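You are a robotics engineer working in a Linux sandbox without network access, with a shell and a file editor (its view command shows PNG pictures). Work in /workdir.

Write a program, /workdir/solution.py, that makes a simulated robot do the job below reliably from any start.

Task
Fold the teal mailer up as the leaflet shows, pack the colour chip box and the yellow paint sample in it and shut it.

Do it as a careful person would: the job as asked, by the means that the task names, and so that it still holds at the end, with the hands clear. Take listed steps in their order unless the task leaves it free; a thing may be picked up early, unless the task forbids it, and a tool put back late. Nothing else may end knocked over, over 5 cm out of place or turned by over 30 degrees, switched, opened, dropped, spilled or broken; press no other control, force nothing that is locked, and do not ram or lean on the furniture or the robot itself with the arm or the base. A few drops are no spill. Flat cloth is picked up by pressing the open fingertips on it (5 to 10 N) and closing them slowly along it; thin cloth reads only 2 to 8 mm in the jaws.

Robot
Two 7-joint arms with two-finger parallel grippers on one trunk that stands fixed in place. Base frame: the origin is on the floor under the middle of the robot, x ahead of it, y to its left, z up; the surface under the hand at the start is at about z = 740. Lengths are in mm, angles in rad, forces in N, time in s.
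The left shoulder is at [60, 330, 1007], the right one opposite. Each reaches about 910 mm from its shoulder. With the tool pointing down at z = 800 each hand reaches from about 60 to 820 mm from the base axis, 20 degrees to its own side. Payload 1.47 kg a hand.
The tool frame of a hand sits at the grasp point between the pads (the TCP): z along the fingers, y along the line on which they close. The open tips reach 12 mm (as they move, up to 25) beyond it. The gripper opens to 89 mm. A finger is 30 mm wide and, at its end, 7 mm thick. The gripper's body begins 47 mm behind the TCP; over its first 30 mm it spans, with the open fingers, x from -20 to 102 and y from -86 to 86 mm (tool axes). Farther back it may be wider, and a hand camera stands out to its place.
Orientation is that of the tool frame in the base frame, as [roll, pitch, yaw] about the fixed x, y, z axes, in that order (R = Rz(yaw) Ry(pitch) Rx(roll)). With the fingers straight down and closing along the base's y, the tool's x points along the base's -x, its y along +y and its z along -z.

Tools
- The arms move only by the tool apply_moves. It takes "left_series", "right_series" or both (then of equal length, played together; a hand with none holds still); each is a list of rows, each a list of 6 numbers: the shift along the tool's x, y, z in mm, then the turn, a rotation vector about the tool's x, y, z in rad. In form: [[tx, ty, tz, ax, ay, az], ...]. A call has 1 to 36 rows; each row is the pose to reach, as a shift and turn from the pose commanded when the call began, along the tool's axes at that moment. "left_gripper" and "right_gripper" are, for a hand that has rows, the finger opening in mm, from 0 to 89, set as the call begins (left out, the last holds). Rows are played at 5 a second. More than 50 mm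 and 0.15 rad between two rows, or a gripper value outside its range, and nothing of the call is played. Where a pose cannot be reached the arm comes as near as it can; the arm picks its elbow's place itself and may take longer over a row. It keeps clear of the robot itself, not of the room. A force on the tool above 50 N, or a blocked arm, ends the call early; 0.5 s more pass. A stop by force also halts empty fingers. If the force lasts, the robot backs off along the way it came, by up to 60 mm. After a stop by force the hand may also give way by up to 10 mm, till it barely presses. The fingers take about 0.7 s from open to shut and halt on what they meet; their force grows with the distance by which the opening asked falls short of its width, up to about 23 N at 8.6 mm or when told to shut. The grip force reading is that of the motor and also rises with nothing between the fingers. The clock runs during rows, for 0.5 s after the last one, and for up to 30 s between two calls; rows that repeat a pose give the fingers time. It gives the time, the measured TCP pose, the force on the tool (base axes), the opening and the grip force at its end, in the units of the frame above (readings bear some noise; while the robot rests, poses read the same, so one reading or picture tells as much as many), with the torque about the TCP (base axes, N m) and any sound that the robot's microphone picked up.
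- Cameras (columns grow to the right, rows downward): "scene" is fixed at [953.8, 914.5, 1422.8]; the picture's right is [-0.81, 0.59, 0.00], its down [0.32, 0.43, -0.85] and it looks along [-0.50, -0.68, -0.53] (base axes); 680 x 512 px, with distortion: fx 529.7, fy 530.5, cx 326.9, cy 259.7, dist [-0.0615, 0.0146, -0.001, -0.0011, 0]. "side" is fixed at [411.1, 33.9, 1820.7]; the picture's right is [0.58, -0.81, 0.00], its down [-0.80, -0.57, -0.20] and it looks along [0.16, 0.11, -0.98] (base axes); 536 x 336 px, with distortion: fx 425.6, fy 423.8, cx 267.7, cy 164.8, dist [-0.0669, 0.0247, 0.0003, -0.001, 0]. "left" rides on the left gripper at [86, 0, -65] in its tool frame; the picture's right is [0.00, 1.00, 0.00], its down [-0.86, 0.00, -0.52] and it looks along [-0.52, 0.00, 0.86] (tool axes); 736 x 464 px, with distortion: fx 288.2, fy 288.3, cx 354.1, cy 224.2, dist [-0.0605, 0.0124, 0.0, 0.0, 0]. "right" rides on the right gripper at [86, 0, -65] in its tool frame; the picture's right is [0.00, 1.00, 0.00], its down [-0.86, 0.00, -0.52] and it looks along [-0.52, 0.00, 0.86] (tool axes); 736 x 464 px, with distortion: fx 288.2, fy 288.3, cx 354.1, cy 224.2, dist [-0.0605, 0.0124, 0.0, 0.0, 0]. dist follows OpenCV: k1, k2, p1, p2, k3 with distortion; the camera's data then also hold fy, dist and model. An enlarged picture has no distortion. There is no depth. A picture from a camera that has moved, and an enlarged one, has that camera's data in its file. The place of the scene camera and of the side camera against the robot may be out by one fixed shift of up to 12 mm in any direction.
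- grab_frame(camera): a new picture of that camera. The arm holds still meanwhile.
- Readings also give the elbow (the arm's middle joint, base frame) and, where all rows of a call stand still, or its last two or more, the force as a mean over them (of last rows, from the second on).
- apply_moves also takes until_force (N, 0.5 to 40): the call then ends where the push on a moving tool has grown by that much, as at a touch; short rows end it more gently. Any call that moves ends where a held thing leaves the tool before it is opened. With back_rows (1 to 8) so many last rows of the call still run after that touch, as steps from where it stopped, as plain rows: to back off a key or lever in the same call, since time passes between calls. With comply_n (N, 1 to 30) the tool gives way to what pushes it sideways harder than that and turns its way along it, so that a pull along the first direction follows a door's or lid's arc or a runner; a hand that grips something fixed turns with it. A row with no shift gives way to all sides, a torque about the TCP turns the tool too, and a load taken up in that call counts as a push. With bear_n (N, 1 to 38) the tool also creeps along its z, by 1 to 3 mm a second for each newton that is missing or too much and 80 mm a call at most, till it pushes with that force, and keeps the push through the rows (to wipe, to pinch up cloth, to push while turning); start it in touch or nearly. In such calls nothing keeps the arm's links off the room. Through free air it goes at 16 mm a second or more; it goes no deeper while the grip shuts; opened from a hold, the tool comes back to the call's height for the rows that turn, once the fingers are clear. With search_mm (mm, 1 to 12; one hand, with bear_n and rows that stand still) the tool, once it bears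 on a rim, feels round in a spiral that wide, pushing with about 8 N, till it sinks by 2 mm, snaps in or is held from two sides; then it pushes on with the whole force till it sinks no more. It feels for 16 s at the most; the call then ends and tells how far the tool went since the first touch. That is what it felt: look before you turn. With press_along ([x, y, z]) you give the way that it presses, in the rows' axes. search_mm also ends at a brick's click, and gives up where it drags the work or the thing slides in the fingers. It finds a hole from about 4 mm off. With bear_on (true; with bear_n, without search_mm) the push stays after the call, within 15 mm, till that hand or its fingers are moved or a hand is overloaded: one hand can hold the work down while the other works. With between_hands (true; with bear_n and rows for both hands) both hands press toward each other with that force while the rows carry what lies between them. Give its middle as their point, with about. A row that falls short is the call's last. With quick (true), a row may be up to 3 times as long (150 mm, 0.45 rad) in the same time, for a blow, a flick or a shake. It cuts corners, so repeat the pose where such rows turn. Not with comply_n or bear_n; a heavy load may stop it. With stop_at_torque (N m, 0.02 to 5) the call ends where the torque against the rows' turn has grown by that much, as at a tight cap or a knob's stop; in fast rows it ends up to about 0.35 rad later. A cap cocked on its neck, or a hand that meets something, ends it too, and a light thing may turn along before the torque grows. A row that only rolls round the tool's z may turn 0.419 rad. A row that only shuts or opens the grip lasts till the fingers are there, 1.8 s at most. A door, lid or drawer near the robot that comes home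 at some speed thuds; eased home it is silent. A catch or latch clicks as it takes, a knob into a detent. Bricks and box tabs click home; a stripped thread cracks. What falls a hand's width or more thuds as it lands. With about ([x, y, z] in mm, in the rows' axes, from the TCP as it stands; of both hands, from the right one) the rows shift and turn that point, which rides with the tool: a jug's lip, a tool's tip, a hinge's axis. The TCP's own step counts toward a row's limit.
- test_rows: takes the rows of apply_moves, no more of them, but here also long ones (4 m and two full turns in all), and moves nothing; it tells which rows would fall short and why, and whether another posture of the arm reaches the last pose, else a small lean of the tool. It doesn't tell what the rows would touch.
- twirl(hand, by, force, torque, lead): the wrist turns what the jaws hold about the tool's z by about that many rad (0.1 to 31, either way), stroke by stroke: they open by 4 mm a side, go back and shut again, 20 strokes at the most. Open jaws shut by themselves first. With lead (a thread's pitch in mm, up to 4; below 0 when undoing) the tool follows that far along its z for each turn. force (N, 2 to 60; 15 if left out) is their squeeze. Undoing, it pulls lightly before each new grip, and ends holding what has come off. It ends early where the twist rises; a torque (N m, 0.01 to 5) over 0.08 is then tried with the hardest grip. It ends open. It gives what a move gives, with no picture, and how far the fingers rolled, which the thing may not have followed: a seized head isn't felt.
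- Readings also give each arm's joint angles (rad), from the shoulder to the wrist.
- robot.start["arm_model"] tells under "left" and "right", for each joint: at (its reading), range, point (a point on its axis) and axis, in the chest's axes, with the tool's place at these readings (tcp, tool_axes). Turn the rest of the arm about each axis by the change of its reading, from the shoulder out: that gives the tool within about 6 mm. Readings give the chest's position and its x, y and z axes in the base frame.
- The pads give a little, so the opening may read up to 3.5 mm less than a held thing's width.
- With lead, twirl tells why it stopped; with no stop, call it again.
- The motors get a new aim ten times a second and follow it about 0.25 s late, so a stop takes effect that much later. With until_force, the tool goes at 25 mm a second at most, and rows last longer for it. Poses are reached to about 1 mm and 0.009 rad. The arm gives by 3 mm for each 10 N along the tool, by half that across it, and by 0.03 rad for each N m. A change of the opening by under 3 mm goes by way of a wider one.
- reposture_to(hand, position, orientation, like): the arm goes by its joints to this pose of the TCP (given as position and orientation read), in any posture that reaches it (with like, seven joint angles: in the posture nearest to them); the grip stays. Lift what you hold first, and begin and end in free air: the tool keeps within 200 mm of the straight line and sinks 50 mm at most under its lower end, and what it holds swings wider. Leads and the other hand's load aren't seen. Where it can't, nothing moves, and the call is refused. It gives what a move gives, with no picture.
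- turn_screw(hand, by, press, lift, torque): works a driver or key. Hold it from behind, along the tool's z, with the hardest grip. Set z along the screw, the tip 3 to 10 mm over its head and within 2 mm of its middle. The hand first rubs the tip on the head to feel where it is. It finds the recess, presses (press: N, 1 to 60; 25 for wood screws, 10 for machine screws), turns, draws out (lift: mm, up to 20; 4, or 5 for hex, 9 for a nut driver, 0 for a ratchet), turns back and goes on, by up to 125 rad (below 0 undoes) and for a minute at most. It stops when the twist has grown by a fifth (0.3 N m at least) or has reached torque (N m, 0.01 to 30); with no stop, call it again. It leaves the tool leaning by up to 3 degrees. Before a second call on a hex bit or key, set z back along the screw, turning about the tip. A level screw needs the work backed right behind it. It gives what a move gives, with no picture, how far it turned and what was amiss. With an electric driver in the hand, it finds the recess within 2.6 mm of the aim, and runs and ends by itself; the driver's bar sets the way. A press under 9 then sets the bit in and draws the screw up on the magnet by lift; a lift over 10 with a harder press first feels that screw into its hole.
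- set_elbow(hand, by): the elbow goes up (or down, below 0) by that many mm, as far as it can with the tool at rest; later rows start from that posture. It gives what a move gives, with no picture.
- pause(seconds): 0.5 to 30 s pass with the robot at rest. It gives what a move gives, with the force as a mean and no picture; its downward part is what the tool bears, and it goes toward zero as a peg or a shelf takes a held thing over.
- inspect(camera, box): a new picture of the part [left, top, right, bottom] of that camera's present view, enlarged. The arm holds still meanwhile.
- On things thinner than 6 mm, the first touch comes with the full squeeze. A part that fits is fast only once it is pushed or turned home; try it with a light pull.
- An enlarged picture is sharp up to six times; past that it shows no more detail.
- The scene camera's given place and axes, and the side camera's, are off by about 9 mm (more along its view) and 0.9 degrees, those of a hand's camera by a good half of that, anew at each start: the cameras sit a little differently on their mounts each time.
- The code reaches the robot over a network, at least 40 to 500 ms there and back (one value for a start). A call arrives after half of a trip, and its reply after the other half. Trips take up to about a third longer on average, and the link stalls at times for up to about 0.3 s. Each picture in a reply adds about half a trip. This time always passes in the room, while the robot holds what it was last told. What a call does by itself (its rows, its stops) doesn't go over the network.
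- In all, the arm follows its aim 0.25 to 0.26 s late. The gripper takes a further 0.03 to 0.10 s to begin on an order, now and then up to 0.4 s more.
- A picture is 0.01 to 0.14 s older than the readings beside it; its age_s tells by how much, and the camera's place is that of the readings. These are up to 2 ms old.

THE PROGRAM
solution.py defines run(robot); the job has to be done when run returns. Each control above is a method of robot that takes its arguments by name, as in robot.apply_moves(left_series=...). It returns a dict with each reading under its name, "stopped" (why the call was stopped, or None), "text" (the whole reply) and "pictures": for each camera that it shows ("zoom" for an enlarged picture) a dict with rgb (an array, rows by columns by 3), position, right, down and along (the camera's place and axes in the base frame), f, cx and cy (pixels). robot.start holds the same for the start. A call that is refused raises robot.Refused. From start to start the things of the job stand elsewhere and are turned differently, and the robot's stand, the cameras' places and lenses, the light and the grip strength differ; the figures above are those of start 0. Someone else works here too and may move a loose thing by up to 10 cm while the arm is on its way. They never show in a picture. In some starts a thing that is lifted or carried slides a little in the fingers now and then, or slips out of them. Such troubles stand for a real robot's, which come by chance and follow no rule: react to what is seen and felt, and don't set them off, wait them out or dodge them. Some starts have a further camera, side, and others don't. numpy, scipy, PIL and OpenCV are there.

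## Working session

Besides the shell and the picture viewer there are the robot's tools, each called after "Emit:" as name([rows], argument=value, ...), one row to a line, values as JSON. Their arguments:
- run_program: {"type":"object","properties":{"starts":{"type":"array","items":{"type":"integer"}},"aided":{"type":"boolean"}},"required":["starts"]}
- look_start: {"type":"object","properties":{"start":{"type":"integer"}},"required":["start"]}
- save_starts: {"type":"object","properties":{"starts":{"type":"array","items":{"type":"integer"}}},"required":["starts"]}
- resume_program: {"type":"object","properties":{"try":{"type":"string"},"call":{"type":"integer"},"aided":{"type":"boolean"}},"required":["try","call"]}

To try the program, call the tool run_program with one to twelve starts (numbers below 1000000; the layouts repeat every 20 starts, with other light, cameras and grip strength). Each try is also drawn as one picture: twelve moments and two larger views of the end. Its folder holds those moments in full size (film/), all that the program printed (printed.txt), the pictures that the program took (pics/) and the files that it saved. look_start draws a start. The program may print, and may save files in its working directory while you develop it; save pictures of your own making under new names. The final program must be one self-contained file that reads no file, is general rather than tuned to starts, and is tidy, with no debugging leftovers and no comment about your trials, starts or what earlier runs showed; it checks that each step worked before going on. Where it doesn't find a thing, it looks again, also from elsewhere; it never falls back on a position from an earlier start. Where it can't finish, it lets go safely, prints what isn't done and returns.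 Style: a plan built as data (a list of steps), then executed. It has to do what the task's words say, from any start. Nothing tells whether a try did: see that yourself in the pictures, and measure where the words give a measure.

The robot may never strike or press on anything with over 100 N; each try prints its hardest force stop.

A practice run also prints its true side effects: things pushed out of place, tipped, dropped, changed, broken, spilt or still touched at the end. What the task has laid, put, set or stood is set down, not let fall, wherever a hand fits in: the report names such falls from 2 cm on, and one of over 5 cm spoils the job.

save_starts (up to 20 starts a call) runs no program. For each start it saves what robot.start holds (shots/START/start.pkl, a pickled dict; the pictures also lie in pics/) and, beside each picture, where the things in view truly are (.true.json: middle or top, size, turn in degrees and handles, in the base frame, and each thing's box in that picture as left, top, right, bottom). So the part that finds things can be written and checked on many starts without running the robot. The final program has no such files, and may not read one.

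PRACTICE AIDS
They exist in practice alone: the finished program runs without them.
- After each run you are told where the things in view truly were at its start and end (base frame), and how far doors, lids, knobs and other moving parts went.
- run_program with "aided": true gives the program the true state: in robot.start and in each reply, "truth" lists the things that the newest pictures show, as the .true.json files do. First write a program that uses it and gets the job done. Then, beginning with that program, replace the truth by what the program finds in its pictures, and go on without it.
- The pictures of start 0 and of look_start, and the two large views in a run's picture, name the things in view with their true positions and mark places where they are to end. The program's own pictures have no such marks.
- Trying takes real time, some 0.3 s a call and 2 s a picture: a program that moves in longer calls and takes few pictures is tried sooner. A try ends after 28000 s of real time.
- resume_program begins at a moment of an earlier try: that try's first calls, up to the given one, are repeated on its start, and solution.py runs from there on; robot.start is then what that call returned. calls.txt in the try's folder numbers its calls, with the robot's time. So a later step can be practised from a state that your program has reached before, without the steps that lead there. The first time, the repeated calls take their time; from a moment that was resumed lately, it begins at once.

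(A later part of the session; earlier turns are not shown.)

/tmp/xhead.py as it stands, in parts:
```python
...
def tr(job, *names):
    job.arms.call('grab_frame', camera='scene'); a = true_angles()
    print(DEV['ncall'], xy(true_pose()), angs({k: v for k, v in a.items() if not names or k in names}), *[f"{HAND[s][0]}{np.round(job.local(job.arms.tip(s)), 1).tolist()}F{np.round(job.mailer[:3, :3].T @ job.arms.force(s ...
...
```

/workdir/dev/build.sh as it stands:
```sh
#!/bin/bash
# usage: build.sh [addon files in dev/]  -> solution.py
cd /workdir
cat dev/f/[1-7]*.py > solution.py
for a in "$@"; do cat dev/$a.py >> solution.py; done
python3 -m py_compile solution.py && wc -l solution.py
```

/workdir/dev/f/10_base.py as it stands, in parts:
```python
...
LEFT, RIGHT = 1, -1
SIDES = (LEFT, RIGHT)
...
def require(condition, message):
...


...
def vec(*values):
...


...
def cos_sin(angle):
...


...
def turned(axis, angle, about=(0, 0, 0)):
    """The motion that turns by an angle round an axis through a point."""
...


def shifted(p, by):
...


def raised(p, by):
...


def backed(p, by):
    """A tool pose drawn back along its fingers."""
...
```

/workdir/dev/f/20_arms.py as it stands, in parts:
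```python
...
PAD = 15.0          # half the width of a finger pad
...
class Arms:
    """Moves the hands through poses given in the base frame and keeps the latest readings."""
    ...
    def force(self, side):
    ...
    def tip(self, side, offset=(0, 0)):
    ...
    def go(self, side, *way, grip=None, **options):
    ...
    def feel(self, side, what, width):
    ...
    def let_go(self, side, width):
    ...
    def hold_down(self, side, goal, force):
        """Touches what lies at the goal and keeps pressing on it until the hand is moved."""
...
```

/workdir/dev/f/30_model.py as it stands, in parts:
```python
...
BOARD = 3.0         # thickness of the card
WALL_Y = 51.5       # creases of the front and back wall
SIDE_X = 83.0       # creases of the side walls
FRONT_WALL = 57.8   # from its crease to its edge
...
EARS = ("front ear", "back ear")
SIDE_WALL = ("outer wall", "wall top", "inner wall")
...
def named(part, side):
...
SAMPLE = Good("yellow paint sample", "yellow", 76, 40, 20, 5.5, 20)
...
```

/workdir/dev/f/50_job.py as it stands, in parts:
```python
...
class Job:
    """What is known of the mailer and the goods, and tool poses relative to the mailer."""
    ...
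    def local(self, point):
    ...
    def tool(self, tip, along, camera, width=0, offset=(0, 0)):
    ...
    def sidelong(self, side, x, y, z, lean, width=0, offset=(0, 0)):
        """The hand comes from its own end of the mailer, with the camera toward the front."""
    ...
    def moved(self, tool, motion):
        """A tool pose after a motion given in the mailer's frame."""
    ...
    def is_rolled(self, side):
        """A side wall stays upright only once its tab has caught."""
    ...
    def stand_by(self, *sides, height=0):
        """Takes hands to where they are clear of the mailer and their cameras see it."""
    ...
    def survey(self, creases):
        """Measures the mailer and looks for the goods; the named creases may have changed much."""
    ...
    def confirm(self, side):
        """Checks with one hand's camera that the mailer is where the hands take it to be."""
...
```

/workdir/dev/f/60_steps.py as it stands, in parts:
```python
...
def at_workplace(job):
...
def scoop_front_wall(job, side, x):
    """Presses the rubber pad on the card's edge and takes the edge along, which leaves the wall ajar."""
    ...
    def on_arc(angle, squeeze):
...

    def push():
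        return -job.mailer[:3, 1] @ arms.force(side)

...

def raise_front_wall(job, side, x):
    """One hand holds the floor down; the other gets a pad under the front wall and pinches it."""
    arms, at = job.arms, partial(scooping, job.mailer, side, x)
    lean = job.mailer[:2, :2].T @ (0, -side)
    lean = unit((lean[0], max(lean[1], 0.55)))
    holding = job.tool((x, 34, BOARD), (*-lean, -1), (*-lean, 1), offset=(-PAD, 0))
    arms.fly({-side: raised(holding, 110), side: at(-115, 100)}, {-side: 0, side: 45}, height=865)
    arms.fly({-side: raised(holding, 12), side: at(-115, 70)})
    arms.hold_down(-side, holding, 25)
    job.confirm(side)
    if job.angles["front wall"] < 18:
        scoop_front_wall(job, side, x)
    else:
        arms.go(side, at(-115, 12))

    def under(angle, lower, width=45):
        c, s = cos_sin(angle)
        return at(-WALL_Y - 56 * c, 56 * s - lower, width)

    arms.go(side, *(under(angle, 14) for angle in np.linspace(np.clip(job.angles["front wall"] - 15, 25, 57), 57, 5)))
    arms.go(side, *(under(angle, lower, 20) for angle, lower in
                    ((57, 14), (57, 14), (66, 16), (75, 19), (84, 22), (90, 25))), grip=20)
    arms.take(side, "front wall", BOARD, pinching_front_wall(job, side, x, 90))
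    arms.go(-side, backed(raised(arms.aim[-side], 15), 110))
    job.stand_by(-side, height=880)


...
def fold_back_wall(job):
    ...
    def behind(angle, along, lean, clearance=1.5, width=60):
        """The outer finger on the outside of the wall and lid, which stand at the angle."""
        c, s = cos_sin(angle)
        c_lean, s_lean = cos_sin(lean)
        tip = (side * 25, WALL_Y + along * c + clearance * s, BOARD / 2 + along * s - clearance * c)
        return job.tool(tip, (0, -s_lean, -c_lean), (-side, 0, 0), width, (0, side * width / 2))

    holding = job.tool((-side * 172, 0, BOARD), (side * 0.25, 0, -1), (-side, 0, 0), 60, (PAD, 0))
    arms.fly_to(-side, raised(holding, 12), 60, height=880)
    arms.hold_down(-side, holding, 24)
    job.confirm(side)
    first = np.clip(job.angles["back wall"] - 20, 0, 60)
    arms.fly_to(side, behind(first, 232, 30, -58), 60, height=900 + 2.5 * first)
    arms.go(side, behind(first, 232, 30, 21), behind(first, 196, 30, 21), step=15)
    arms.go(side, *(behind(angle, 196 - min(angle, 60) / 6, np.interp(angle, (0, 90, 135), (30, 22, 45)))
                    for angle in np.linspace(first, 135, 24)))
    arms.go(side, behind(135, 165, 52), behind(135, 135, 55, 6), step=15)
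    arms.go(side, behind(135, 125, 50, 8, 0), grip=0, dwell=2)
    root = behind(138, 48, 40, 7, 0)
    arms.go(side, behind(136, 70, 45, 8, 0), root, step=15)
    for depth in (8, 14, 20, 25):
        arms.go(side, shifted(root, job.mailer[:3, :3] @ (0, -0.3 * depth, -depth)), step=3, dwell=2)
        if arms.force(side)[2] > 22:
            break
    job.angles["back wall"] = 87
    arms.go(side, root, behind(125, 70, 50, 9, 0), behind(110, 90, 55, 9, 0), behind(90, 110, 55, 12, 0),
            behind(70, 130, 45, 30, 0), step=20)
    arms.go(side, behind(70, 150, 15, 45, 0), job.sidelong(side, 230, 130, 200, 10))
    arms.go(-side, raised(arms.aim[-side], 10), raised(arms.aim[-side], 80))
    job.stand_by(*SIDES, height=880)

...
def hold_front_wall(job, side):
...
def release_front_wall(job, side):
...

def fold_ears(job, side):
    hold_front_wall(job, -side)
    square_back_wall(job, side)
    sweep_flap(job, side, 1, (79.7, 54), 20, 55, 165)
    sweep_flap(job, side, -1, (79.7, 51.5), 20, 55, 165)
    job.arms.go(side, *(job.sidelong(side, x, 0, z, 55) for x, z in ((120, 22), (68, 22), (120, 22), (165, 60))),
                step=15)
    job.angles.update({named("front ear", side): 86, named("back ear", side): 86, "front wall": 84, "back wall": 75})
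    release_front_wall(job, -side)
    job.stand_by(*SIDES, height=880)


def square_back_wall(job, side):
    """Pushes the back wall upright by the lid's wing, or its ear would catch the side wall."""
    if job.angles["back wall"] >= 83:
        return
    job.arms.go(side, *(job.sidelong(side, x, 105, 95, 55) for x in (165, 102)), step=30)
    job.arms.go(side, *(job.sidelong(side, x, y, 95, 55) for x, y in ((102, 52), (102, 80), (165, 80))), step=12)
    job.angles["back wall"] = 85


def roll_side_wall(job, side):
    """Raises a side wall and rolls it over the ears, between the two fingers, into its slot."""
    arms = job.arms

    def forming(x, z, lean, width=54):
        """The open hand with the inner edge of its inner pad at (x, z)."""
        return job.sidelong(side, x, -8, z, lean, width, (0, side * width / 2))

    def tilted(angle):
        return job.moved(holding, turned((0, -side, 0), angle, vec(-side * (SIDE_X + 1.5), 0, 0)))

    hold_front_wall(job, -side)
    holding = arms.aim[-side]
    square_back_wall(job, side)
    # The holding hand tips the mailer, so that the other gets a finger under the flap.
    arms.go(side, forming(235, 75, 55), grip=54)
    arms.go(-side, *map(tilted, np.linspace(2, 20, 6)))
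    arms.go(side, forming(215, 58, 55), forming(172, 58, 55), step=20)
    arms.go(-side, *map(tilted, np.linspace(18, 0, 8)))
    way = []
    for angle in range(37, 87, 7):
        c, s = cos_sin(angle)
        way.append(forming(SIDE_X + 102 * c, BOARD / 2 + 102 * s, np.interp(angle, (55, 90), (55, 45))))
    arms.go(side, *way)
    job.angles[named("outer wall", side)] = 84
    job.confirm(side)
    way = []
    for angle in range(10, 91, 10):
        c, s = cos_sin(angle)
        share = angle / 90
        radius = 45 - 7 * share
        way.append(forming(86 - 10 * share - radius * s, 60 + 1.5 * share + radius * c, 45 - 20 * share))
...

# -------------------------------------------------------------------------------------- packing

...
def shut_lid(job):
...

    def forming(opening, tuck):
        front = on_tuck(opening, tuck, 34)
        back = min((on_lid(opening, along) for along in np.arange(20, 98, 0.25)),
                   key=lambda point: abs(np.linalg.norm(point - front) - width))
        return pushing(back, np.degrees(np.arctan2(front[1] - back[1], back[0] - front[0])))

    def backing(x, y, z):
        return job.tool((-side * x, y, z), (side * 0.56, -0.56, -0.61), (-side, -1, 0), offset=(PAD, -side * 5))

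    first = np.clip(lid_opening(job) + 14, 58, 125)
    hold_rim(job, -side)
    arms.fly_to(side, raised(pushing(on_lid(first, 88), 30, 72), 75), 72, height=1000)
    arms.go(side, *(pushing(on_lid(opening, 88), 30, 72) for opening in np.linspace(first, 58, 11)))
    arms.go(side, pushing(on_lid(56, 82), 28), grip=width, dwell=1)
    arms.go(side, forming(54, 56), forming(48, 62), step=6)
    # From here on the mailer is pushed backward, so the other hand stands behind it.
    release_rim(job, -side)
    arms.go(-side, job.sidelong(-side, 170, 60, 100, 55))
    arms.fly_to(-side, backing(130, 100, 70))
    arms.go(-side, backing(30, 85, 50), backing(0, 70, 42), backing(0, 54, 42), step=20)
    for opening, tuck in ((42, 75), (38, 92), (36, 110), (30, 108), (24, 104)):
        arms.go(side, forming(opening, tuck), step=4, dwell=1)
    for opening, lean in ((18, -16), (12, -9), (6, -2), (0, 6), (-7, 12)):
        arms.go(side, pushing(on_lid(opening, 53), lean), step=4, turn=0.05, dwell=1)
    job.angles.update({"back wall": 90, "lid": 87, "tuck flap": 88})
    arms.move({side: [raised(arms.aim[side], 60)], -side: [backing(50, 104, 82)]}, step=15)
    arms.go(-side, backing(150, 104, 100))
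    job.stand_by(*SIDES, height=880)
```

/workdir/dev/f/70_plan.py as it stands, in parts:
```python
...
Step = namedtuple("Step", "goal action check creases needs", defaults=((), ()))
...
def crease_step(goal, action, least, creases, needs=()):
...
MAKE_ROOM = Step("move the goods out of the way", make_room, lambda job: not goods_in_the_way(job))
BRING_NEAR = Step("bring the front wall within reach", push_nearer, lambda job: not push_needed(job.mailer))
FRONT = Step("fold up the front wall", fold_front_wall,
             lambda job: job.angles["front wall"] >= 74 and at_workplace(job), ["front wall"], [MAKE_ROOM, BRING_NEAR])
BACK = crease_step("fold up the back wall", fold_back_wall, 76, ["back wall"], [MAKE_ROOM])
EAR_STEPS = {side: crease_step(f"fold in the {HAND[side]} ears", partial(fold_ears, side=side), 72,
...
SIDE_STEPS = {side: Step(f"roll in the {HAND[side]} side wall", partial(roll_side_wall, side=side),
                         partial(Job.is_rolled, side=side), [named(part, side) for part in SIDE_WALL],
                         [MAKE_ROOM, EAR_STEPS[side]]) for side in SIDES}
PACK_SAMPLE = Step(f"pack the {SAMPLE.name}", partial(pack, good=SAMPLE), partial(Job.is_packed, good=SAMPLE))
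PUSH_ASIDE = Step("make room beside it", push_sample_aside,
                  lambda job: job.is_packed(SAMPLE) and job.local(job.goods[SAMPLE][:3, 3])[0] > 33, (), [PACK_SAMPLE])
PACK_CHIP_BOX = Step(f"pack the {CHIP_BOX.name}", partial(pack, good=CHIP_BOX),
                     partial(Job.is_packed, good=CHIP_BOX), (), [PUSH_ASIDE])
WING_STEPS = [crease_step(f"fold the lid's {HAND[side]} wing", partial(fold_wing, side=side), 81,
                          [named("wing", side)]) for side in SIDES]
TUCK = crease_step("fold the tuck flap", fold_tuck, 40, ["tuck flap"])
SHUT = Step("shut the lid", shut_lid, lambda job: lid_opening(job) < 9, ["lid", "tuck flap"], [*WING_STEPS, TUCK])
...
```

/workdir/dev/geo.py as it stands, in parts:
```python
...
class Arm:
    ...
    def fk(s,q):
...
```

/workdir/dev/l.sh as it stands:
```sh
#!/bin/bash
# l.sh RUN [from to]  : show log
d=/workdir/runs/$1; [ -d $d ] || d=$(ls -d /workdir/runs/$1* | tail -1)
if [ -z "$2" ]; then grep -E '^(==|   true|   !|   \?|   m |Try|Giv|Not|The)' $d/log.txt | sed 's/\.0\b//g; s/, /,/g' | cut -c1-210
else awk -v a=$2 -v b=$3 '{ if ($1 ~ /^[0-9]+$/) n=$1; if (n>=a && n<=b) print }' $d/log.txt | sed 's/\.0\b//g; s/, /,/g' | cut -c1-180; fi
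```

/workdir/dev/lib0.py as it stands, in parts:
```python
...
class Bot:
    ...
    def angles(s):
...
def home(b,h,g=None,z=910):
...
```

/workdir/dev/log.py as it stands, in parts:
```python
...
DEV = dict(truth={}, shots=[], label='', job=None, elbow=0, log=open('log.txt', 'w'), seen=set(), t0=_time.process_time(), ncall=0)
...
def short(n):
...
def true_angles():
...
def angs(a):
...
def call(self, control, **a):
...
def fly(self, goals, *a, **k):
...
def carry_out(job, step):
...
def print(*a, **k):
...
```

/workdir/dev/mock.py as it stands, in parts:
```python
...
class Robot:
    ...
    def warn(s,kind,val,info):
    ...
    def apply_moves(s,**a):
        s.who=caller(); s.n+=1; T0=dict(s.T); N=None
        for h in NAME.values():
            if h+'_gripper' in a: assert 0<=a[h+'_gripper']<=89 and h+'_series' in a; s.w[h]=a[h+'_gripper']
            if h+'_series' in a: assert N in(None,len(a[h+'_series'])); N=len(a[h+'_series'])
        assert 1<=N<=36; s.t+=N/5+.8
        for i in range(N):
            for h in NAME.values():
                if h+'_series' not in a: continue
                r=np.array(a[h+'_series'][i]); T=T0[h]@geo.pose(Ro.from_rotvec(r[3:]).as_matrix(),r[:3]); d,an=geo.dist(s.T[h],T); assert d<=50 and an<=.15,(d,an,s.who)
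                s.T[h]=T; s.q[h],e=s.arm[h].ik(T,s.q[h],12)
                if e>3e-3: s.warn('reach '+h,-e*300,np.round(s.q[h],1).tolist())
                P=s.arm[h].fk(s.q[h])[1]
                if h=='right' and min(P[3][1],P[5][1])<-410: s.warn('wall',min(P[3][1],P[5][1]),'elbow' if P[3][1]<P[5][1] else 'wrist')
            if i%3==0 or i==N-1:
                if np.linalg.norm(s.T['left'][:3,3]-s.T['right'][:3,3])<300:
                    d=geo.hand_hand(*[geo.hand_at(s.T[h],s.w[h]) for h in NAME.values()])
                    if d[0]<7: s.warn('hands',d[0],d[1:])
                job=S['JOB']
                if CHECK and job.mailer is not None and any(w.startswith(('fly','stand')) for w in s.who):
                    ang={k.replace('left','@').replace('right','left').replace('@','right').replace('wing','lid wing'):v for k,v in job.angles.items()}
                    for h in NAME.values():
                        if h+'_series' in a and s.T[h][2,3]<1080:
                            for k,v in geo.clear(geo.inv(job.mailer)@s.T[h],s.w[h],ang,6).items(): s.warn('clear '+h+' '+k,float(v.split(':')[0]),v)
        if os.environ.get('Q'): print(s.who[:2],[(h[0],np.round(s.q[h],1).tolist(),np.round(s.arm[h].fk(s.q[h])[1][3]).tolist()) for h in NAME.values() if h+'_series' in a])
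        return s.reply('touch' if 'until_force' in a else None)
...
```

```bash
cd /workdir; cat > dev/eq.py <<'E'
import sys,re,glob,collections
# eq.py RUN.. : places with small q6 or far-right elbow
q=collections.defaultdict(list); e=collections.defaultdict(list)
for d in sorted(sum([glob.glob(f'/workdir/runs/{a}*') for a in sys.argv[1:]],[])):
    lq={}; le={}
    for l in open(d+'/log.txt'):
        m=re.match(r'\s+(\d+) (\S+) .*E(-?\d+)',l)
        if not m: continue
        for h,v in re.findall(r'([LR])\[[^]]*\] F\[[^]]*\] w[\d.-]+ q6=([\d.-]+)',l):
            k=m[2]+' '+h
            if float(v)<0.35: lq[k]=min(lq.get(k,9),float(v))
        if int(m[3])<-415: le[m[2]]=min(le.get(m[2],0),int(m[3]))
    s=d.split('start')[-1]
    for k,v in lq.items(): q[k].append(f'{s}:{v}')
    for k,v in le.items(): e[k].append(f'{s}:{v}')
for k,v in q.items(): print('q6',k,*v)
for k,v in e.items(): print('E',k,*v)
E
python3 dev/eq.py 049 051
```

```text
q6 fold_front_wall L 0:0.2 4:0.1 0:0.0 11:-0.6 3:0.2
q6 fold_back_wall L 0:0.3 12:0.3 4:0.3 5:0.3 6:0.3 0:0.3 1:0.2 11:0.3 2:0.3 3:0.3 6:0.3
q6 fly<raise_front_wall L 12:0.2 1:0.2
q6 touch<hold_down L 12:0.2
q6 hold_down<raise_front_wall L 12:0.2
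q6 raise_front_wall<fold_front_wall L 12:0.2
q6 touch<raise_front_wall L 12:0.2
q6 fold_front_wall R 12:0.3 5:-0.3 6:0.3 1:-0.0
q6 fly<fold_back_wall L 12:0.3 6:0.3 0:0.3 11:0.3 2:0.3 6:0.3
q6 raise_front_wall<fold_front_wall R 5:0.3 3:-0.6
q6 touch<raise_front_wall R 5:0.3
q6 shut_lid R 2:0.3
q6 fly<stand_by R 2:-0.4
q6 let_go<clear_hands R 2:-0.4 3:-0.5
q6 clear_hands R 2:-0.5 3:-0.5
q6 unwind<stand_by R 2:-0.8 3:-0.5
q6 push_nearer L 3:0.2
q6 fly<raise_front_wall R 3:-0.5
q6 touch<hold_down R 3:-0.5
q6 hold_down<raise_front_wall R 3:-0.6
q6 scoop_front_wall<raise_front_wall R 3:-0.5
q6 touch<scoop_front_wall R 3:-0.5
q6 take<raise_front_wall R 3:-0.6
E roll_side_wall 2:-418
E fly<stand_by 2:-500
E let_go<clear_hands 2:-505
E clear_hands 2:-505
E unwind<stand_by 2:-497
```

```bash
cd /workdir; python3 - <<'E'
p='dev/f/60_steps.py'; s=open(p).read()
def rep(a,b):
    global s
    assert s.count(a)==1,(s.count(a),a); s=s.replace(a,b)
a=s.index("    def push():\n"); b=s.index("def raise_front_wall")
s=s[:a]+'''    # The pad has to push three times as hard as the crease resists, and the arm gives unevenly.
    squeeze = 6
    arms.go(side, on_arc(0, 0))
    stages = (0, 0, 0, 5, 5, 14, 26, 42, 60)
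    for first, last in zip(stages, stages[1:]):
        arms.go(side, *(on_arc(angle, squeeze) for angle in np.linspace(first, last, 2 + (last - first) // 3)), dwell=2)
        c, s = cos_sin(last)
        push = job.mailer[:3, :3] @ (0, -c, s) @ arms.force(side)
        require(push > 2.5 or last == 0, "the pad slipped off the front edge")
        squeeze += np.clip(0.6 * (12 - push), -4, 4)
    arms.go(side, *(on_arc(angle, 4) for angle in (54, 46, 38, 32)), on_arc(28, 0), on_arc(28, -10), at(-114, 22))


'''+s[b:]
rep('''    arms.fly({-side: raised(holding, 110), side: at(-115, 100)}, {-side: 0, side: 45}, height=865)
    arms.fly({-side: raised(holding, 12), side: at(-115, 70)})
    arms.hold_down(-side, holding, 25)
    job.confirm(side)
    if job.angles["front wall"] < 18:
        scoop_front_wall(job, side, x)
    else:
        arms.go(side, at(-115, 12))
''','''    ajar = job.angles["front wall"]
    y = -WALL_Y - FRONT_WALL * cos_sin(ajar)[0] - 6
    arms.fly({-side: raised(holding, 110), side: at(y, 100)}, {-side: 0, side: 45}, height=865)
    arms.fly({-side: raised(holding, 12), side: at(y, 70)})
    arms.hold_down(-side, holding, 30)
    job.confirm(side)
    if ajar < 18:
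        scoop_front_wall(job, side, x)
    arms.go(side, at(y, 10))
''')
rep('''np.clip(job.angles["front wall"] - 15, 25, 57), 57, 5)''','''np.clip(ajar - 15, 25, 57), 57, 5)''')
rep('''    root = behind(138, 48, 40, 7, 0)''','''    root = behind(138, 50, 40, 7, 0)''')
rep('''    for depth in (8, 14, 20, 25):
        arms.go(side, shifted(root, job.mailer[:3, :3] @ (0, -0.3 * depth, -depth)), step=3, dwell=2)
        if arms.force(side)[2] > 22:''','''    for depth in (12, 20, 26, 30, 33, 36):
        arms.go(side, shifted(root, job.mailer[:3, :3] @ (0, -0.3 * depth, -depth)), step=3, dwell=2)
        if arms.force(side)[2] > 29:''')
rep('''    arms.hold_down(-side, holding, 24)''','''    arms.hold_down(-side, holding, 28)''')
rep('''def fold_ears(job, side):
    hold_front_wall(job, -side)
    square_back_wall(job, side)
''','''def slide_to_workplace(job):
    hold_front_wall(job, LEFT)
    release_front_wall(job, LEFT)
    job.stand_by(LEFT, height=880)


def fold_ears(job, side):
    hold_front_wall(job, -side)
    if job.angles["back wall"] < 83:
        square_back_wall(job, side)
''')
a=s.index("def square_back_wall"); b=s.index("# -------------------------------------------------------------------------------------- packing")
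s=s[:a]+'''def square_back_wall(job, side):
    """Pushes the back wall upright by the lid's wing; it stays there best if let go slowly."""
    def at(x, y):
        return job.sidelong(side, x, y, 95, 55)

    job.arms.go(side, at(165, 0), at(165, 105), at(102, 105), step=35)
    job.arms.go(side, at(102, 50), step=12)
    job.arms.go(side, at(102, 82), step=4)
    job.arms.go(side, at(102, 92), at(165, 92), at(165, 0), step=35)
    job.angles["back wall"] = 85


def forming(job, side, x, z, lean, width=54, finger=1):
    """The open hand, with the edge of its inner (+1) or outer (-1) pad at (x, z)."""
    return job.sidelong(side, x, -8, z, lean, width, (0, finger * side * width / 2))


def folding_over(job, side, angle):
    """The outer finger backs the outer wall while the inner one folds the rest over its top."""
    c, s = cos_sin(angle)
    share = angle / 90
    radius = 45 - 7 * share
    return forming(job, side, 86 - 10 * share - radius * s, 60 + 1.5 * share + radius * c, 45 - 20 * share)


def raise_flat_side_wall(job, side):
    """The holding hand tips the mailer, so that the other gets a finger under the flap."""
    arms, at = job.arms, partial(forming, job, side)
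    holding = arms.aim[-side]

    def tilted(angle):
        return job.moved(holding, turned((0, -side, 0), angle, vec(-side * (SIDE_X + 1.5), 0, 0)))

    arms.go(side, at(235, 110, 55), at(235, 75, 55), grip=54)
    arms.go(-side, *map(tilted, np.linspace(2, 20, 6)))
    arms.go(side, at(215, 58, 55), at(172, 58, 55), step=20)
    arms.go(-side, *map(tilted, np.linspace(18, 0, 8)))
    arms.go(side, *(at(*(SIDE_X, BOARD / 2) + 102 * vec(*cos_sin(angle)), np.interp(angle, (55, 90), (55, 45)))
                    for angle in range(37, 87, 7)))
    job.angles[named("outer wall", side)] = 84
    job.confirm(side)
    arms.go(side, *(folding_over(job, side, angle) for angle in range(10, 61, 10)))


def raise_creased_side_wall(job, side):
    """A side wall that has sprung open again stands half upright and is taken from outside."""
    way = [forming(job, side, *(SIDE_X, BOARD / 2) + 52 * vec(*cos_sin(angle)), np.interp(angle, (50, 82), (55, 32)),
                   finger=-1) for angle in np.linspace(job.angles[named("outer wall", side)] - 14, 82, 8)]
    job.arms.go(side, backed(way[0], 70), way[0], grip=54, step=25)
    job.arms.go(side, *way)


def close_side_wall(job, side):
    """Closes the fingers round the wall, so that its inner part comes to stand over the slot."""
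    arms, at = job.arms, partial(forming, job, side)
    arms.go(side, *(folding_over(job, side, angle) for angle in (70, 80, 90)))
    for angle, lean in ((105, 20), (120, 15), (132, 10), (143, 6)):
        c, s = cos_sin(angle)
        x, z = 76 - 38 * s + 1.5 * c, 60 + 38 * c + 1.5 * s
        width = (89 - x) / cos_sin(lean)[0]
        arms.go(side, at(x, z, lean, width), grip=width, dwell=1)
    arms.go(side, at(54, 20, 3, 34), at(55, 8, 0, 34), grip=34, step=5, dwell=1)
    for x, width in ((75, 24), (78, 16), (79.5, 0)):
        arms.go(side, at(x, 8, 0, 0), grip=width, dwell=2)
    arms.feel(side, "rolled wall", 3 * BOARD)
    arms.let_go(side, 30)
    arms.go(side, raised(arms.aim[side], 80))


def seat_side_wall(job, side):
    """Presses on top of the rolled wall, so that its tab goes home."""
    def pressing(z):
        return job.tool((side * 80, -8, z), (-side * 0.2, 0.2, -1), (0, -1, 0))

    job.arms.go(side, pressing(95), pressing(75), grip=0, dwell=2)
    for z in (62, 58, 55, 52):
        job.arms.go(side, pressing(z), step=4, dwell=1)
        if job.arms.force(side)[2] > 14:
            break
    job.arms.go(side, pressing(100))


def roll_side_wall(job, side):
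    """Raises a side wall and rolls it over the ears until its tab clicks into the slot."""
    clicks = job.arms.clicks
    hold_front_wall(job, -side)
    # The ear of a leaning back wall stands too high for the side wall to close over it.
    if not job.is_rolled(-side):
        square_back_wall(job, side)
    if job.angles[named("outer wall", side)] < 30:
        raise_flat_side_wall(job, side)
    else:
        raise_creased_side_wall(job, side)
    close_side_wall(job, side)
    seat_side_wall(job, side)
    for _ in range(2):
        if job.arms.clicks == clicks:
            square_back_wall(job, side)
            seat_side_wall(job, side)
    job.angles.update({named(part, side): 90 for part in (*EARS, *SIDE_WALL)})
    job.angles.update({"front wall": 89, "back wall": 86})
    release_front_wall(job, -side)
    job.stand_by(*SIDES, height=880)


'''+s[b:]
rep('''        return job.tool((-side * x, y, z), (side * 0.56, -0.56, -0.61), (-side, -1, 0), offset=(PAD, -side * 5))''',
'''        return job.tool((-side * x, y, z), (side * 0.66, -0.42, -0.62), (-side * 0.42, -0.66, 0), offset=(PAD, -side * 5))''')
rep('''    arms.go(-side, backing(150, 104, 100))
''','''    arms.go(-side, job.sidelong(-side, 160, 90, 110, 50))
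''')
s=s.replace("def forming(opening, tuck):","def bending(opening, tuck):").replace("forming(54, 56), forming(48, 62)","bending(54, 56), bending(48, 62)").replace("arms.go(side, forming(opening, tuck)","arms.go(side, bending(opening, tuck)")
open(p,'w').write(s)
p='dev/f/70_plan.py'; s=open(p).read()
rep('''FRONT = Step("fold up the front wall", fold_front_wall,
             lambda job: job.angles["front wall"] >= 74 and at_workplace(job), ["front wall"], [MAKE_ROOM, BRING_NEAR])
BACK = crease_step("fold up the back wall", fold_back_wall, 76, ["back wall"], [MAKE_ROOM])''',
'''FRONT = crease_step("fold up the front wall", fold_front_wall, 74, ["front wall"], [MAKE_ROOM, BRING_NEAR])
PLACE = Step("slide the mailer to the workplace", slide_to_workplace, at_workplace)
BACK = crease_step("fold up the back wall", fold_back_wall, 76, ["back wall"], [MAKE_ROOM, PLACE])''')
rep('''partial(Job.is_packed, good=SAMPLE))''','''partial(Job.is_packed, good=SAMPLE),
                   (), [PLACE])''')
rep('''(), [PUSH_ASIDE])''','''(), [PLACE, PUSH_ASIDE])''')
rep('''[named("wing", side)]) for''','''[named("wing", side)], [PLACE]) for''')
rep('''40, ["tuck flap"])''','''40, ["tuck flap"], [PLACE])''')
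open(p,'w').write(s)
E
dev/build.sh log; Q=1 python3 dev/mock.py - 2 | grep -E "shut_lid|^2 |^    " | grep -E "'r'|^2|^    " | sed 's/(.l.,[^)]*)//' | cut -c1-150 | tail -22
```

```text
1656 solution.py
['hold_rim:1375', 'shut_lid:1435'] [('r', [-0.2, 0.7, 0.5, 1.9, 1.0, 0.7, -0.6], [278.0, -342.0, 1209.0])]
['hold_rim:1377', 'shut_lid:1435'] [('r', [-0.2, 0.7, 0.5, 1.8, 1.0, 0.7, -0.6], [288.0, -343.0, 1198.0])]
['release_rim:1382', 'shut_lid:1441'] [('r', [-0.3, 0.6, 0.5, 1.9, 1.0, 0.9, -0.6], [251.0, -371.0, 1232.0])]
['shut_lid:1442'] [('r', [-0.5, 0.2, 0.5, 2.3, 1.1, 1.0, -0.8], [174.0, -357.0, 1280.0])]
['fly:296', 'shut_lid:1443'] [('r', [-0.3, 0.0, 0.7, 2.7, 2.1, 0.6, -1.0], [109.0, -309.0, 1300.0])]
['fly:296', 'shut_lid:1443'] [('r', [-0.3, -0.0, 0.7, 2.7, 2.2, 0.5, -1.1], [106.0, -307.0, 1300.0])]
['shut_lid:1444'] [('r', [0.0, 0.5, 0.6, 2.2, 2.7, 0.3, -1.6], [227.0, -292.0, 1250.0])]
['shut_lid:1450'] [, ('r', [-0.2, 0.1, 0.9, 2.5, 2.5, 0.4, -1.3], [135.0, -304.0, 1294.0])]
['shut_lid:1451'] [('r', [-0.6, 0.1, 0.7, 2.4, 1.1, 0.9, -0.8], [134.0, -337.0, 1295.0])]
2 662s 333 calls way ['col'] push 0 scoop [522.0, -1.0, 28.0] parked [[589.0, 459.0], [545.0, -355.0]] []
     ('wall', 'raise_flat_side_wall:1222<roll_side_wall:1279') (np.float64(-413.0), 'elbow')
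     ('wall', 'raise_flat_side_wall:1224<roll_side_wall:1279') (np.float64(-412.1), 'elbow')
```

```bash
cd /workdir; python3 - <<'E'
p='dev/f/60_steps.py'; s=open(p).read()
s=s.replace("(side * 0.66, -0.42, -0.62), (-side * 0.42, -0.66, 0)","(side * 0.56, -0.56, -0.61), (-side, -1, 0)")
open(p,'w').write(s)
p='dev/mock.py'; s=open(p).read()
s=s.replace("                P=s.arm[h].fk(s.q[h])[1]\n","                P=s.arm[h].fk(s.q[h])[1]\n                if s.q[h][5]<0.45 and os.environ.get('Q6'): s.warn('q6 '+h,s.q[h][5],np.round(s.q[h],2).tolist())\n")
open(p,'w').write(s)
E
dev/build.sh log; Q6=1 python3 dev/mock.py - 2 | cut -c1-170
```

```text
1656 solution.py
2 663s 333 calls way ['col'] push 0 scoop [522.0, -1.0, 28.0] parked [[589.0, 459.0], [545.0, -355.0]] []
     ('q6 right', 'fold_front_wall:1073') (np.float64(0.4), [0.74, 0.63, -0.01, 1.85, -1.3, 0.45, 0.32])
     ('q6 right', 'fold_front_wall:1079') (np.float64(0.4), [0.77, 0.63, -0.05, 1.85, -1.27, 0.43, 0.3])
     ('q6 left', 'fly:296<fold_back_wall:1102') (np.float64(0.4), [0.59, -0.32, 0.47, 2.86, -0.83, 0.43, 0.23])
     ('q6 left', 'fold_back_wall:1103') (np.float64(0.4), [0.43, -0.13, 0.59, 2.81, -1.2, 0.4, 0.57])
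     ('q6 left', 'fold_back_wall:1104') (np.float64(0.3), [0.53, 0.31, -0.1, 2.03, -1.32, 0.29, 0.08])
     ('q6 left', 'fold_back_wall:1106') (np.float64(0.3), [0.6, 0.3, -0.15, 2.06, -1.56, 0.3, 0.33])
     ('q6 left', 'fold_back_wall:1107') (np.float64(0.4), [0.68, 0.27, -0.13, 2.23, -1.89, 0.41, 0.75])
     ('q6 left', 'fold_back_wall:1109') (np.float64(0.3), [0.68, 0.31, -0.12, 2.29, -1.76, 0.33, 0.67])
     ('q6 left', 'fold_back_wall:1111') (np.float64(0.3), [0.68, 0.32, -0.12, 2.28, -1.77, 0.33, 0.68])
     ('q6 left', 'fold_back_wall:1115') (np.float64(0.3), [0.67, 0.37, -0.12, 2.25, -1.83, 0.33, 0.75])
     ('wall', 'raise_flat_side_wall:1222<roll_side_wall:1279') (np.float64(-413.0), 'elbow')
     ('wall', 'raise_flat_side_wall:1224<roll_side_wall:1279') (np.float64(-412.1), 'elbow')
     ('q6 right', 'shut_lid:1444') (np.float64(0.4), [-0.19, 0.11, 0.78, 2.59, 2.89, 0.44, -1.52])
     ('q6 right', 'shut_lid:1450') (np.float64(0.4), [0.9, 0.08, -0.17, 2.51, 3.0, 0.37, -1.46])
     ('q6 right', 'shut_lid:1451') (np.float64(0.4), [0.84, 0.04, -0.17, 2.55, 2.6, 0.4, -1.22])
```

```bash
cd /workdir; dev/x.sh runs/051_start11/state_284.pkl log <<'E'
tr(job)
job.survey([named(p, LEFT) for p in SIDE_WALL])
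print(angs(job.angles))
print(carry_out(job, SIDE_STEPS[LEFT]))
E
```

```text
1678 solution.py
```

Emit:
resume_program(try="051_start11", call=284, aided=true)

```text
start 11: the program ran to its end; ended at 875 s after 245 calls; force stops 1, the hardest at 50 N; side effects: none; picture: runs/053_start11/film.png
truly, at the start (base frame, mm): teal mailer middle [648.0, -73.0, 741.0], turned 144.0 degrees; colour chip box middle [758.0, -391.0, 748.0], turned -139.0 degrees; teal mailer inside top [646.0, -76.0, 743.0], turned 144.0 degrees; yellow paint sample middle [636.0, 243.0, 750.0], turned -141.0 degrees; teal mailer right inner wall middle [504.0, 31.0, 741.0], turned to -0.0 degrees (shut 90.0, open 0.0); teal mailer right wall top middle [530.0, 12.0, 741.0], turned to -0.0 degrees (shut 90.0, open 0.0); teal mailer right front ear middle [611.0, 52.0, 741.0], turned to -0.0 degrees (shut 90.0, open 0.0); teal mailer right outer wall middle [556.0, -7.0, 741.0], turned to -0.0 degrees (shut 90.0, open 0.0); teal mailer right back ear middle [519.0, -78.0, 741.0], turned to 0.0 degrees (shut 90.0, open 0.0); teal mailer front wall middle [695.0, -7.0, 741.0], turned to 0.0 degrees (shut 90.0, open 0.0); teal mailer right lid wing middle [479.0, -149.0, 741.0], turned to 0.0 degrees (shut 90.0, open 0.0); teal mailer back wall middle [601.0, -139.0, 741.0], turned to -0.0 degrees (shut 90.0, open 0.0); teal mailer lid middle [555.0, -203.0, 741.0], turned to -0.0 degrees (shut 90.0, open 0.0); teal mailer left front ear middle [778.0, -67.0, 741.0], turned to -0.0 degrees (shut 90.0, open 0.0); teal mailer left outer wall middle [740.0, -138.0, 741.0], turned to -0.0 degrees (shut 90.0, open 0.0); teal mailer left back ear middle [685.0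, -197.0, 741.0], turned to 0.0 degrees (shut 90.0, open 0.0)
truly, at the end (base frame, mm): teal mailer middle [535.0, 37.0, 741.0], turned 90.0 degrees; colour chip box middle [758.0, -391.0, 748.0], turned -139.0 degrees; teal mailer inside top [531.0, 37.0, 743.0], turned 90.0 degrees; yellow paint sample middle [644.0, 360.0, 750.0], turned 180.0 degrees; teal mailer right wall top middle [534.0, 159.0, 789.0], turned to 43.4 degrees (shut 90.0, open 0.0); teal mailer left lid wing middle [471.0, -57.0, 850.0], turned to 1.0 degrees (shut 90.0, open 0.0); teal mailer right inner wall middle [534.0, 133.0, 803.0], turned to 65.8 degrees (shut 90.0, open 0.0); teal mailer right lid wing middle [470.0, 130.0, 850.0], turned to 1.5 degrees (shut 90.0, open 0.0); teal mailer left inner wall middle [536.0, -141.0, 748.0], turned to 0.3 degrees (shut 90.0, open 0.0); teal mailer left wall top middle [536.0, -109.0, 746.0], turned to 0.5 degrees (shut 90.0, open 0.0); teal mailer left front ear middle [568.0, -45.0, 772.0], turned to 84.2 degrees (shut 90.0, open 0.0); teal mailer right outer wall middle [534.0, 140.0, 764.0], turned to 48.1 degrees (shut 90.0, open 0.0); teal mailer right front ear middle [567.0, 119.0, 772.0], turned to 83.6 degrees (shut 90.0, open 0.0); teal mailer left outer wall middle [535.0, -76.0, 744.0], turned to 3.9 degrees (shut 90.0, open 0.0); teal mailer left back ear middle [501.0, -50.0, 772.0], turned to 73.1 degrees (shut 90.0, open 0.0); teal mailer right back ear middle [501.0, 120.0, 772.0], turned to 81.7 degrees (shut 90.0, open 0.0)
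truly, parts that move: teal mailer right inner wall turns from 90 (shut) to 0 (open) degrees: -0 at the start, -0 to 111.8 on the way, 65.8 at the end; teal mailer right wall top turns from 90 (shut) to 0 (open) degrees: -0 at the start, -0 to 79.8 on the way, 43.4 at the end; teal mailer right front ear turns from 90 (shut) to 0 (open) degrees: -0 at the start, -14.5 to 161.2 on the way, 83.6 at the end; teal mailer right outer wall turns from 90 (shut) to 0 (open) degrees: -0 at the start, -0 to 90.4 on the way, 48.1 at the end; teal mailer right back ear turns from 90 (shut) to 0 (open) degrees: 0 at the start, -25.2 to 157.4 on the way, 81.7 at the end; teal mailer front wall turns from 90 (shut) to 0 (open) degrees: 0 at the start, 0 to 143.6 on the way, 82.6 at the end; teal mailer right lid wing turns from 90 (shut) to 0 (open) degrees: 0 at the start, 0 to 10 on the way, 1.5 at the end; teal mailer back wall turns from 90 (shut) to 0 (open) degrees: -0 at the start, -0 to 148.2 on the way, 82.4 at the end
1 (526.0,41.0,89.6) Lh3=57 Lh2=43 Rfe=84 Rh1=6 Lh1=40 Lfe=84 Rbe=73 Lbe=82 l[191.2, -28.8, 150.0]F[0.3, -0.7, 0.0]w0.0 r[-191.1, -29.4, 137.3]F[0.8, 0.8, 0.6]w0.1
FW=84 BW=80 Lfe=99 Lbe=82 Lh1=40 Lh2=14 Lh3=86 Rfe=96 Rbe=78 Rh1=5 Rh2=5
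False
```

```bash
cd /workdir; R=$(ls runs | tail -1); echo $R; dev/l.sh $R 0 200 | grep -v 'fly' | sed 's/ q6=[0-9.]*//g; s/_side_wall//g; s/ E-[0-9]*//' | cut -c1-150 | head -70
```

```text
053_start11
1 (526,41,89.6) Lh3=57 Lh2=43 Rfe=84 Rh1=6 Lh1=40 Lfe=84 Rbe=73 Lbe=82 l[191.2,-28.8,150]F[0.3,-0.7,0]w0 r[-191.1,-29.4,137.3]F[0.8,0.8,0.6]w0.1
   m share 0.76 err(0.5,0.9,0.1) cpu 5.6 Lfe+15 Lh2-29 Lh3+29 Rfe+12 Rbe+5
FW=84 BW=80 Lfe=99 Lbe=82 Lh1=40 Lh2=14 Lh3=86 Rfe=96 Rbe=78 Rh1=5 Rh2=5
  8 hold_front_wall<roll R[-36.8,-53.3,30.8] F[0.2,0.5,0] w39.9
  9 take<hold_front_wall R[-36.8,-53.3,30.3] F[-0.3,0,0.1] w2.7
  10 hold_front_wall<roll R[-37.1,-50.2,30] F[0,-0.2,1.4] w2.7
  11 carry_mailer<hold_front_wall R[-38.5,-65.8,30.3] F[-0,0.2,0.2] w2.7
   ? 12 hold_front_wall left share 0.72 moved(-2,4.5,0.4) seen err(0,3.5,0.4) believed err(2,-1,0) cpu 0.7
  13 square_back_wall<roll L[105.6,107.5,94.6] F[-1,0.4,-0.1] w0
  14 square_back_wall<roll L[104.7,50.4,94.8] F[1.3,4.6,2.5] w0 R[-40,-54.3,30.5] F[-1.5,-4.5,-0.7] w3.1
  15 square_back_wall<roll L[104.2,81.5,95.2] F[-0.7,-1.3,0.7] w0
  16 square_back_wall<roll L[165.3,-0,97.1] F[0.6,0.1,-0.9] w0
  17 raise_creased<roll L[114.7,-10.9,48.4] F[-0,0.2,0] w54.1
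  18 raise_creased<roll L[70.9,-9.5,67] F[0.3,-0.5,0.8] w54.1
  19 close<roll L[64.9,-9.7,50.7] F[0.5,0.1,0.7] w54.1
  20 close<roll L[66.1,-9.6,42.4] F[-1.8,-0.3,0.6] w54.8
  21 close<roll L[66.2,-9.8,38.7] F[-1.7,1.9,5.4] w48.8
  22 close<roll L[66.8,-10.2,35.3] F[-4.9,0.7,5] w44.4 R[-36.2,-50.8,29.6] F[3.4,-1.6,-0.7] w3.1
  23 close<roll L[72.7,-9.1,27.9] F[-1.2,0.3,0.6] w37.5
  24 close<roll L[75.3,-9.3,7.9] F[0.4,-0.4,2.7] w33.6
  25 close<roll L[77.5,-8.5,5.5] F[-0.9,-0.2,-0] w24
  26 close<roll L[81,-9.3,6.7] F[-1.3,0.4,-0.6] w15.9
  27 close<roll L[80.3,-9.2,7.9] F[-3,0.4,0.2] w9.1 R[-35.3,-50.6,30.5] F[2.8,-0.3,0.4] w3.2
  28 let_go<close L[82.6,-9.7,8] F[-0.4,0,-0.2] w30.1
  29 close<roll L[81.4,-7.2,88.5] F[-0.2,-0.4,0.7] w30.1
  30 seat<roll L[82.1,-7.1,75.8] F[-0.2,-0.1,-0.3] w0.3
  31 seat<roll L[81.4,-9.5,65.1] F[0.1,2.3,3.9] w0.3
  32 seat<roll L[81.2,-10.1,64.6] F[1.4,3.4,11.9] w0.3
  33 seat<roll L[80.4,-10.3,64.6] F[3.6,7.4,17.6] w0.3
  34 seat<roll L[78.8,-8.8,103.6] F[-0.1,-0.8,0.3] w0.3
  35 square_back_wall<roll L[104.1,104.3,94] F[-0.4,0.2,0.1] w0.3
  36 square_back_wall<roll L[103.1,50.2,94.5] F[0.4,3.7,3.2] w0.3 R[-39,-53.4,30.3] F[0,-3.4,0.2] w3.1
  37 square_back_wall<roll L[104.5,81.4,95] F[-0,0.1,0.4] w0.3
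  38 square_back_wall<roll L[164.8,3.2,94] F[0.2,-0.4,-0.9] w0.3
  39 seat<roll L[82.7,-7.9,72.8] F[0.4,-0.3,-0.2] w0.3
  40 seat<roll L[81.1,-8.8,65.1] F[1.3,2.6,6.4] w0.3
  41 seat<roll L[81.1,-9,64.8] F[0.6,4.7,11.5] w0.3
  42 seat<roll L[79.9,-9.6,64.8] F[1.3,6.9,16] w0.3
  43 seat<roll L[82.2,-9,98.9] F[0.1,0.5,-0.5] w0.3
  44 square_back_wall<roll L[104.3,104.8,94.7] F[-0.2,-0.5,0.2] w0.3
  45 square_back_wall<roll L[104.3,51,95.7] F[0.2,3.8,2.3] w0.3 R[-38.6,-53,30.2] F[-0.4,-2.7,-0.6] w3.5
  46 square_back_wall<roll L[103.8,81.3,94.5] F[0.3,0,-0.1] w0.3
  47 square_back_wall<roll L[165.7,-0.8,93.8] F[-0.8,-0.5,0.2] w0.3
  48 seat<roll L[81.9,-9.4,73.7] F[-0.1,-0.2,-0.2] w0.3
  49 seat<roll L[82.8,-10.6,64.8] F[0.2,0.9,3.8] w0.3
  50 seat<roll L[81.2,-11,64.5] F[1.1,5.5,10.5] w0.3 R[-37.6,-51.1,29.9] F[-0.1,-2.5,0.3] w3.2
  51 seat<roll L[81.1,-11.1,64.2] F[1.9,5.2,16.3] w0.3
  52 seat<roll L[80.3,-11.1,99.7] F[-0.4,0.6,1] w0.3
  53 let_go<release_front_wall R[-37.1,-50.9,29.7] F[-0.1,-0.1,-0.1] w30
  54 release_front_wall<roll R[-65.2,-52.7,93.8] F[0.2,0.9,0] w30
   m share 0.67 err(1.2,1.3,0.4) cpu 5.9 Lfe+6 Lbe+6 Lh1+14 Lh2+42 Lh3+38 Rfe+9 Rbe+5
   m share 0.71 err(0.9,1.1,0.2) cpu 4.2 Lh2+26 Lh3+38 Rfe+10 Rbe+5
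== roll in the left side wall call 65 t=585 cpu=20 clicks 0 M(537.9,38.9,90.2) FW=86 BW=81 Lfe=84 Lbe=78 Lh1=50 Lh2=70 Lh3=102 Rfe=95 Rbe=78 Rh2=5 | (
   true M(539,38,90) Lh3=64 Lh2=43 Rfe=84 Rh1=4 Lh1=50 Lfe=84 Rbe=73 Lbe=82 FW=83 BW=82 | (644,360,180) (758,-391,-139)
  69 hold_front_wall<roll R[-39.6,-53.2,32.2] F[0.7,0.3,0.6] w40.2
  70 take<hold_front_wall R[-39.5,-52.7,31.3] F[0,-0.1,0.3] w2.8
  71 hold_front_wall<roll R[-39,-51.9,31.3] F[0.2,0.6,0.1] w2.8
   ? 72 hold_front_wall left share 0.70 moved(-0.1,3.3,0.4) seen err(0.8,3.4,0.6) believed err(0.9,0.1,0.2) cpu 0.8
  73 square_back_wall<roll L[98.7,102.9,96.9] F[-0.2,0.6,0.5] w0.3
  74 square_back_wall<roll L[100.4,49.9,96.5] F[1.3,3.9,3.5] w0.3 R[-40.5,-54.3,31.5] F[-0.5,-2.9,0.4] w3.4
  75 square_back_wall<roll L[100.4,81.2,97.4] F[-0.7,0.6,0.7] w0.3
  76 square_back_wall<roll L[163.5,-0.3,99] F[0.3,0.8,-0.7] w0.3
  77 raise_creased<roll L[108.6,-9.2,59.7] F[0.3,-0.4,-0.1] w54.3
  78 raise_creased<roll L[65.6,-9.2,71.4] F[0.6,0.7,-0.3] w54.3
  79 close<roll L[60,-8.9,53.4] F[1.8,0.2,-0.1] w54.3
  80 close<roll L[62.4,-10.1,46.2] F[0.1,0.4,0.3] w53.3
  81 close<roll L[63.6,-9.4,38] F[0.8,-0.1,1.1] w48.8
  82 close<roll L[65,-9.3,35] F[-0.6,0,0.3] w43.1
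  83 close<roll L[68.1,-8.7,31.5] F[-1,-0.1,0.3] w37.3
  84 close<roll L[69.8,-8.5,12.5] F[-0.9,1.7,1.3] w33.3
```

```bash
cd /workdir; dev/x.sh runs/051_start11/state_284.pkl log <<'E'
side = LEFT
N = ('left outer wall', 'left wall top', 'left inner wall', 'back wall', 'front wall', 'left back ear', 'left front ear')
def t(tag):
    print(tag, 'clicks', arms.clicks, end=' '); job.arms.call('grab_frame', camera='scene'); a = true_angles()
    print(' '.join(f"{short(k)}={a[k]:.1f}" for k in N if DEV['truth'].get('teal mailer ' + k.replace('left', 'right'), {}).get('stamp') == DEV['moves']), np.round(job.local(arms.tip(side)), 1), np.round(arms.force(side)[2], 1))
def seat(x, lean):
    def pressing(z):
        return job.tool((side * x, -8, z), (side * lean, 0.2, -1), (0, -1, 0))
    arms.go(side, pressing(95), pressing(75), grip=0, dwell=2)
    for z in (62, 58, 55, 52):
        arms.go(side, pressing(z), step=4, dwell=1)
        if arms.force(side)[2] > 14: break
    t('pressed'); arms.go(side, pressing(100)); t('lifted')
job.stand_by(*SIDES, height=900)
job.survey([named(p, LEFT) for p in SIDE_WALL])
hold_front_wall(job, -side)
square_back_wall(job, side); t('squared')
raise_creased_side_wall(job, side)
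_lg = Arms.let_go
def lg(self, s, w):
    t('shut'); _lg(self, s, w); t('open')
Arms.let_go = lg
close_side_wall(job, side); t('closed')
Arms.let_go = _lg
seat(76.5, 0.1)
if not arms.clicks:
    square_back_wall(job, side); t('squared'); seat(76.5, 0.1)
if not arms.clicks:
    seat(74, 0.1)
release_front_wall(job, -side); t('released')
E
```

```text
1704 solution.py
```

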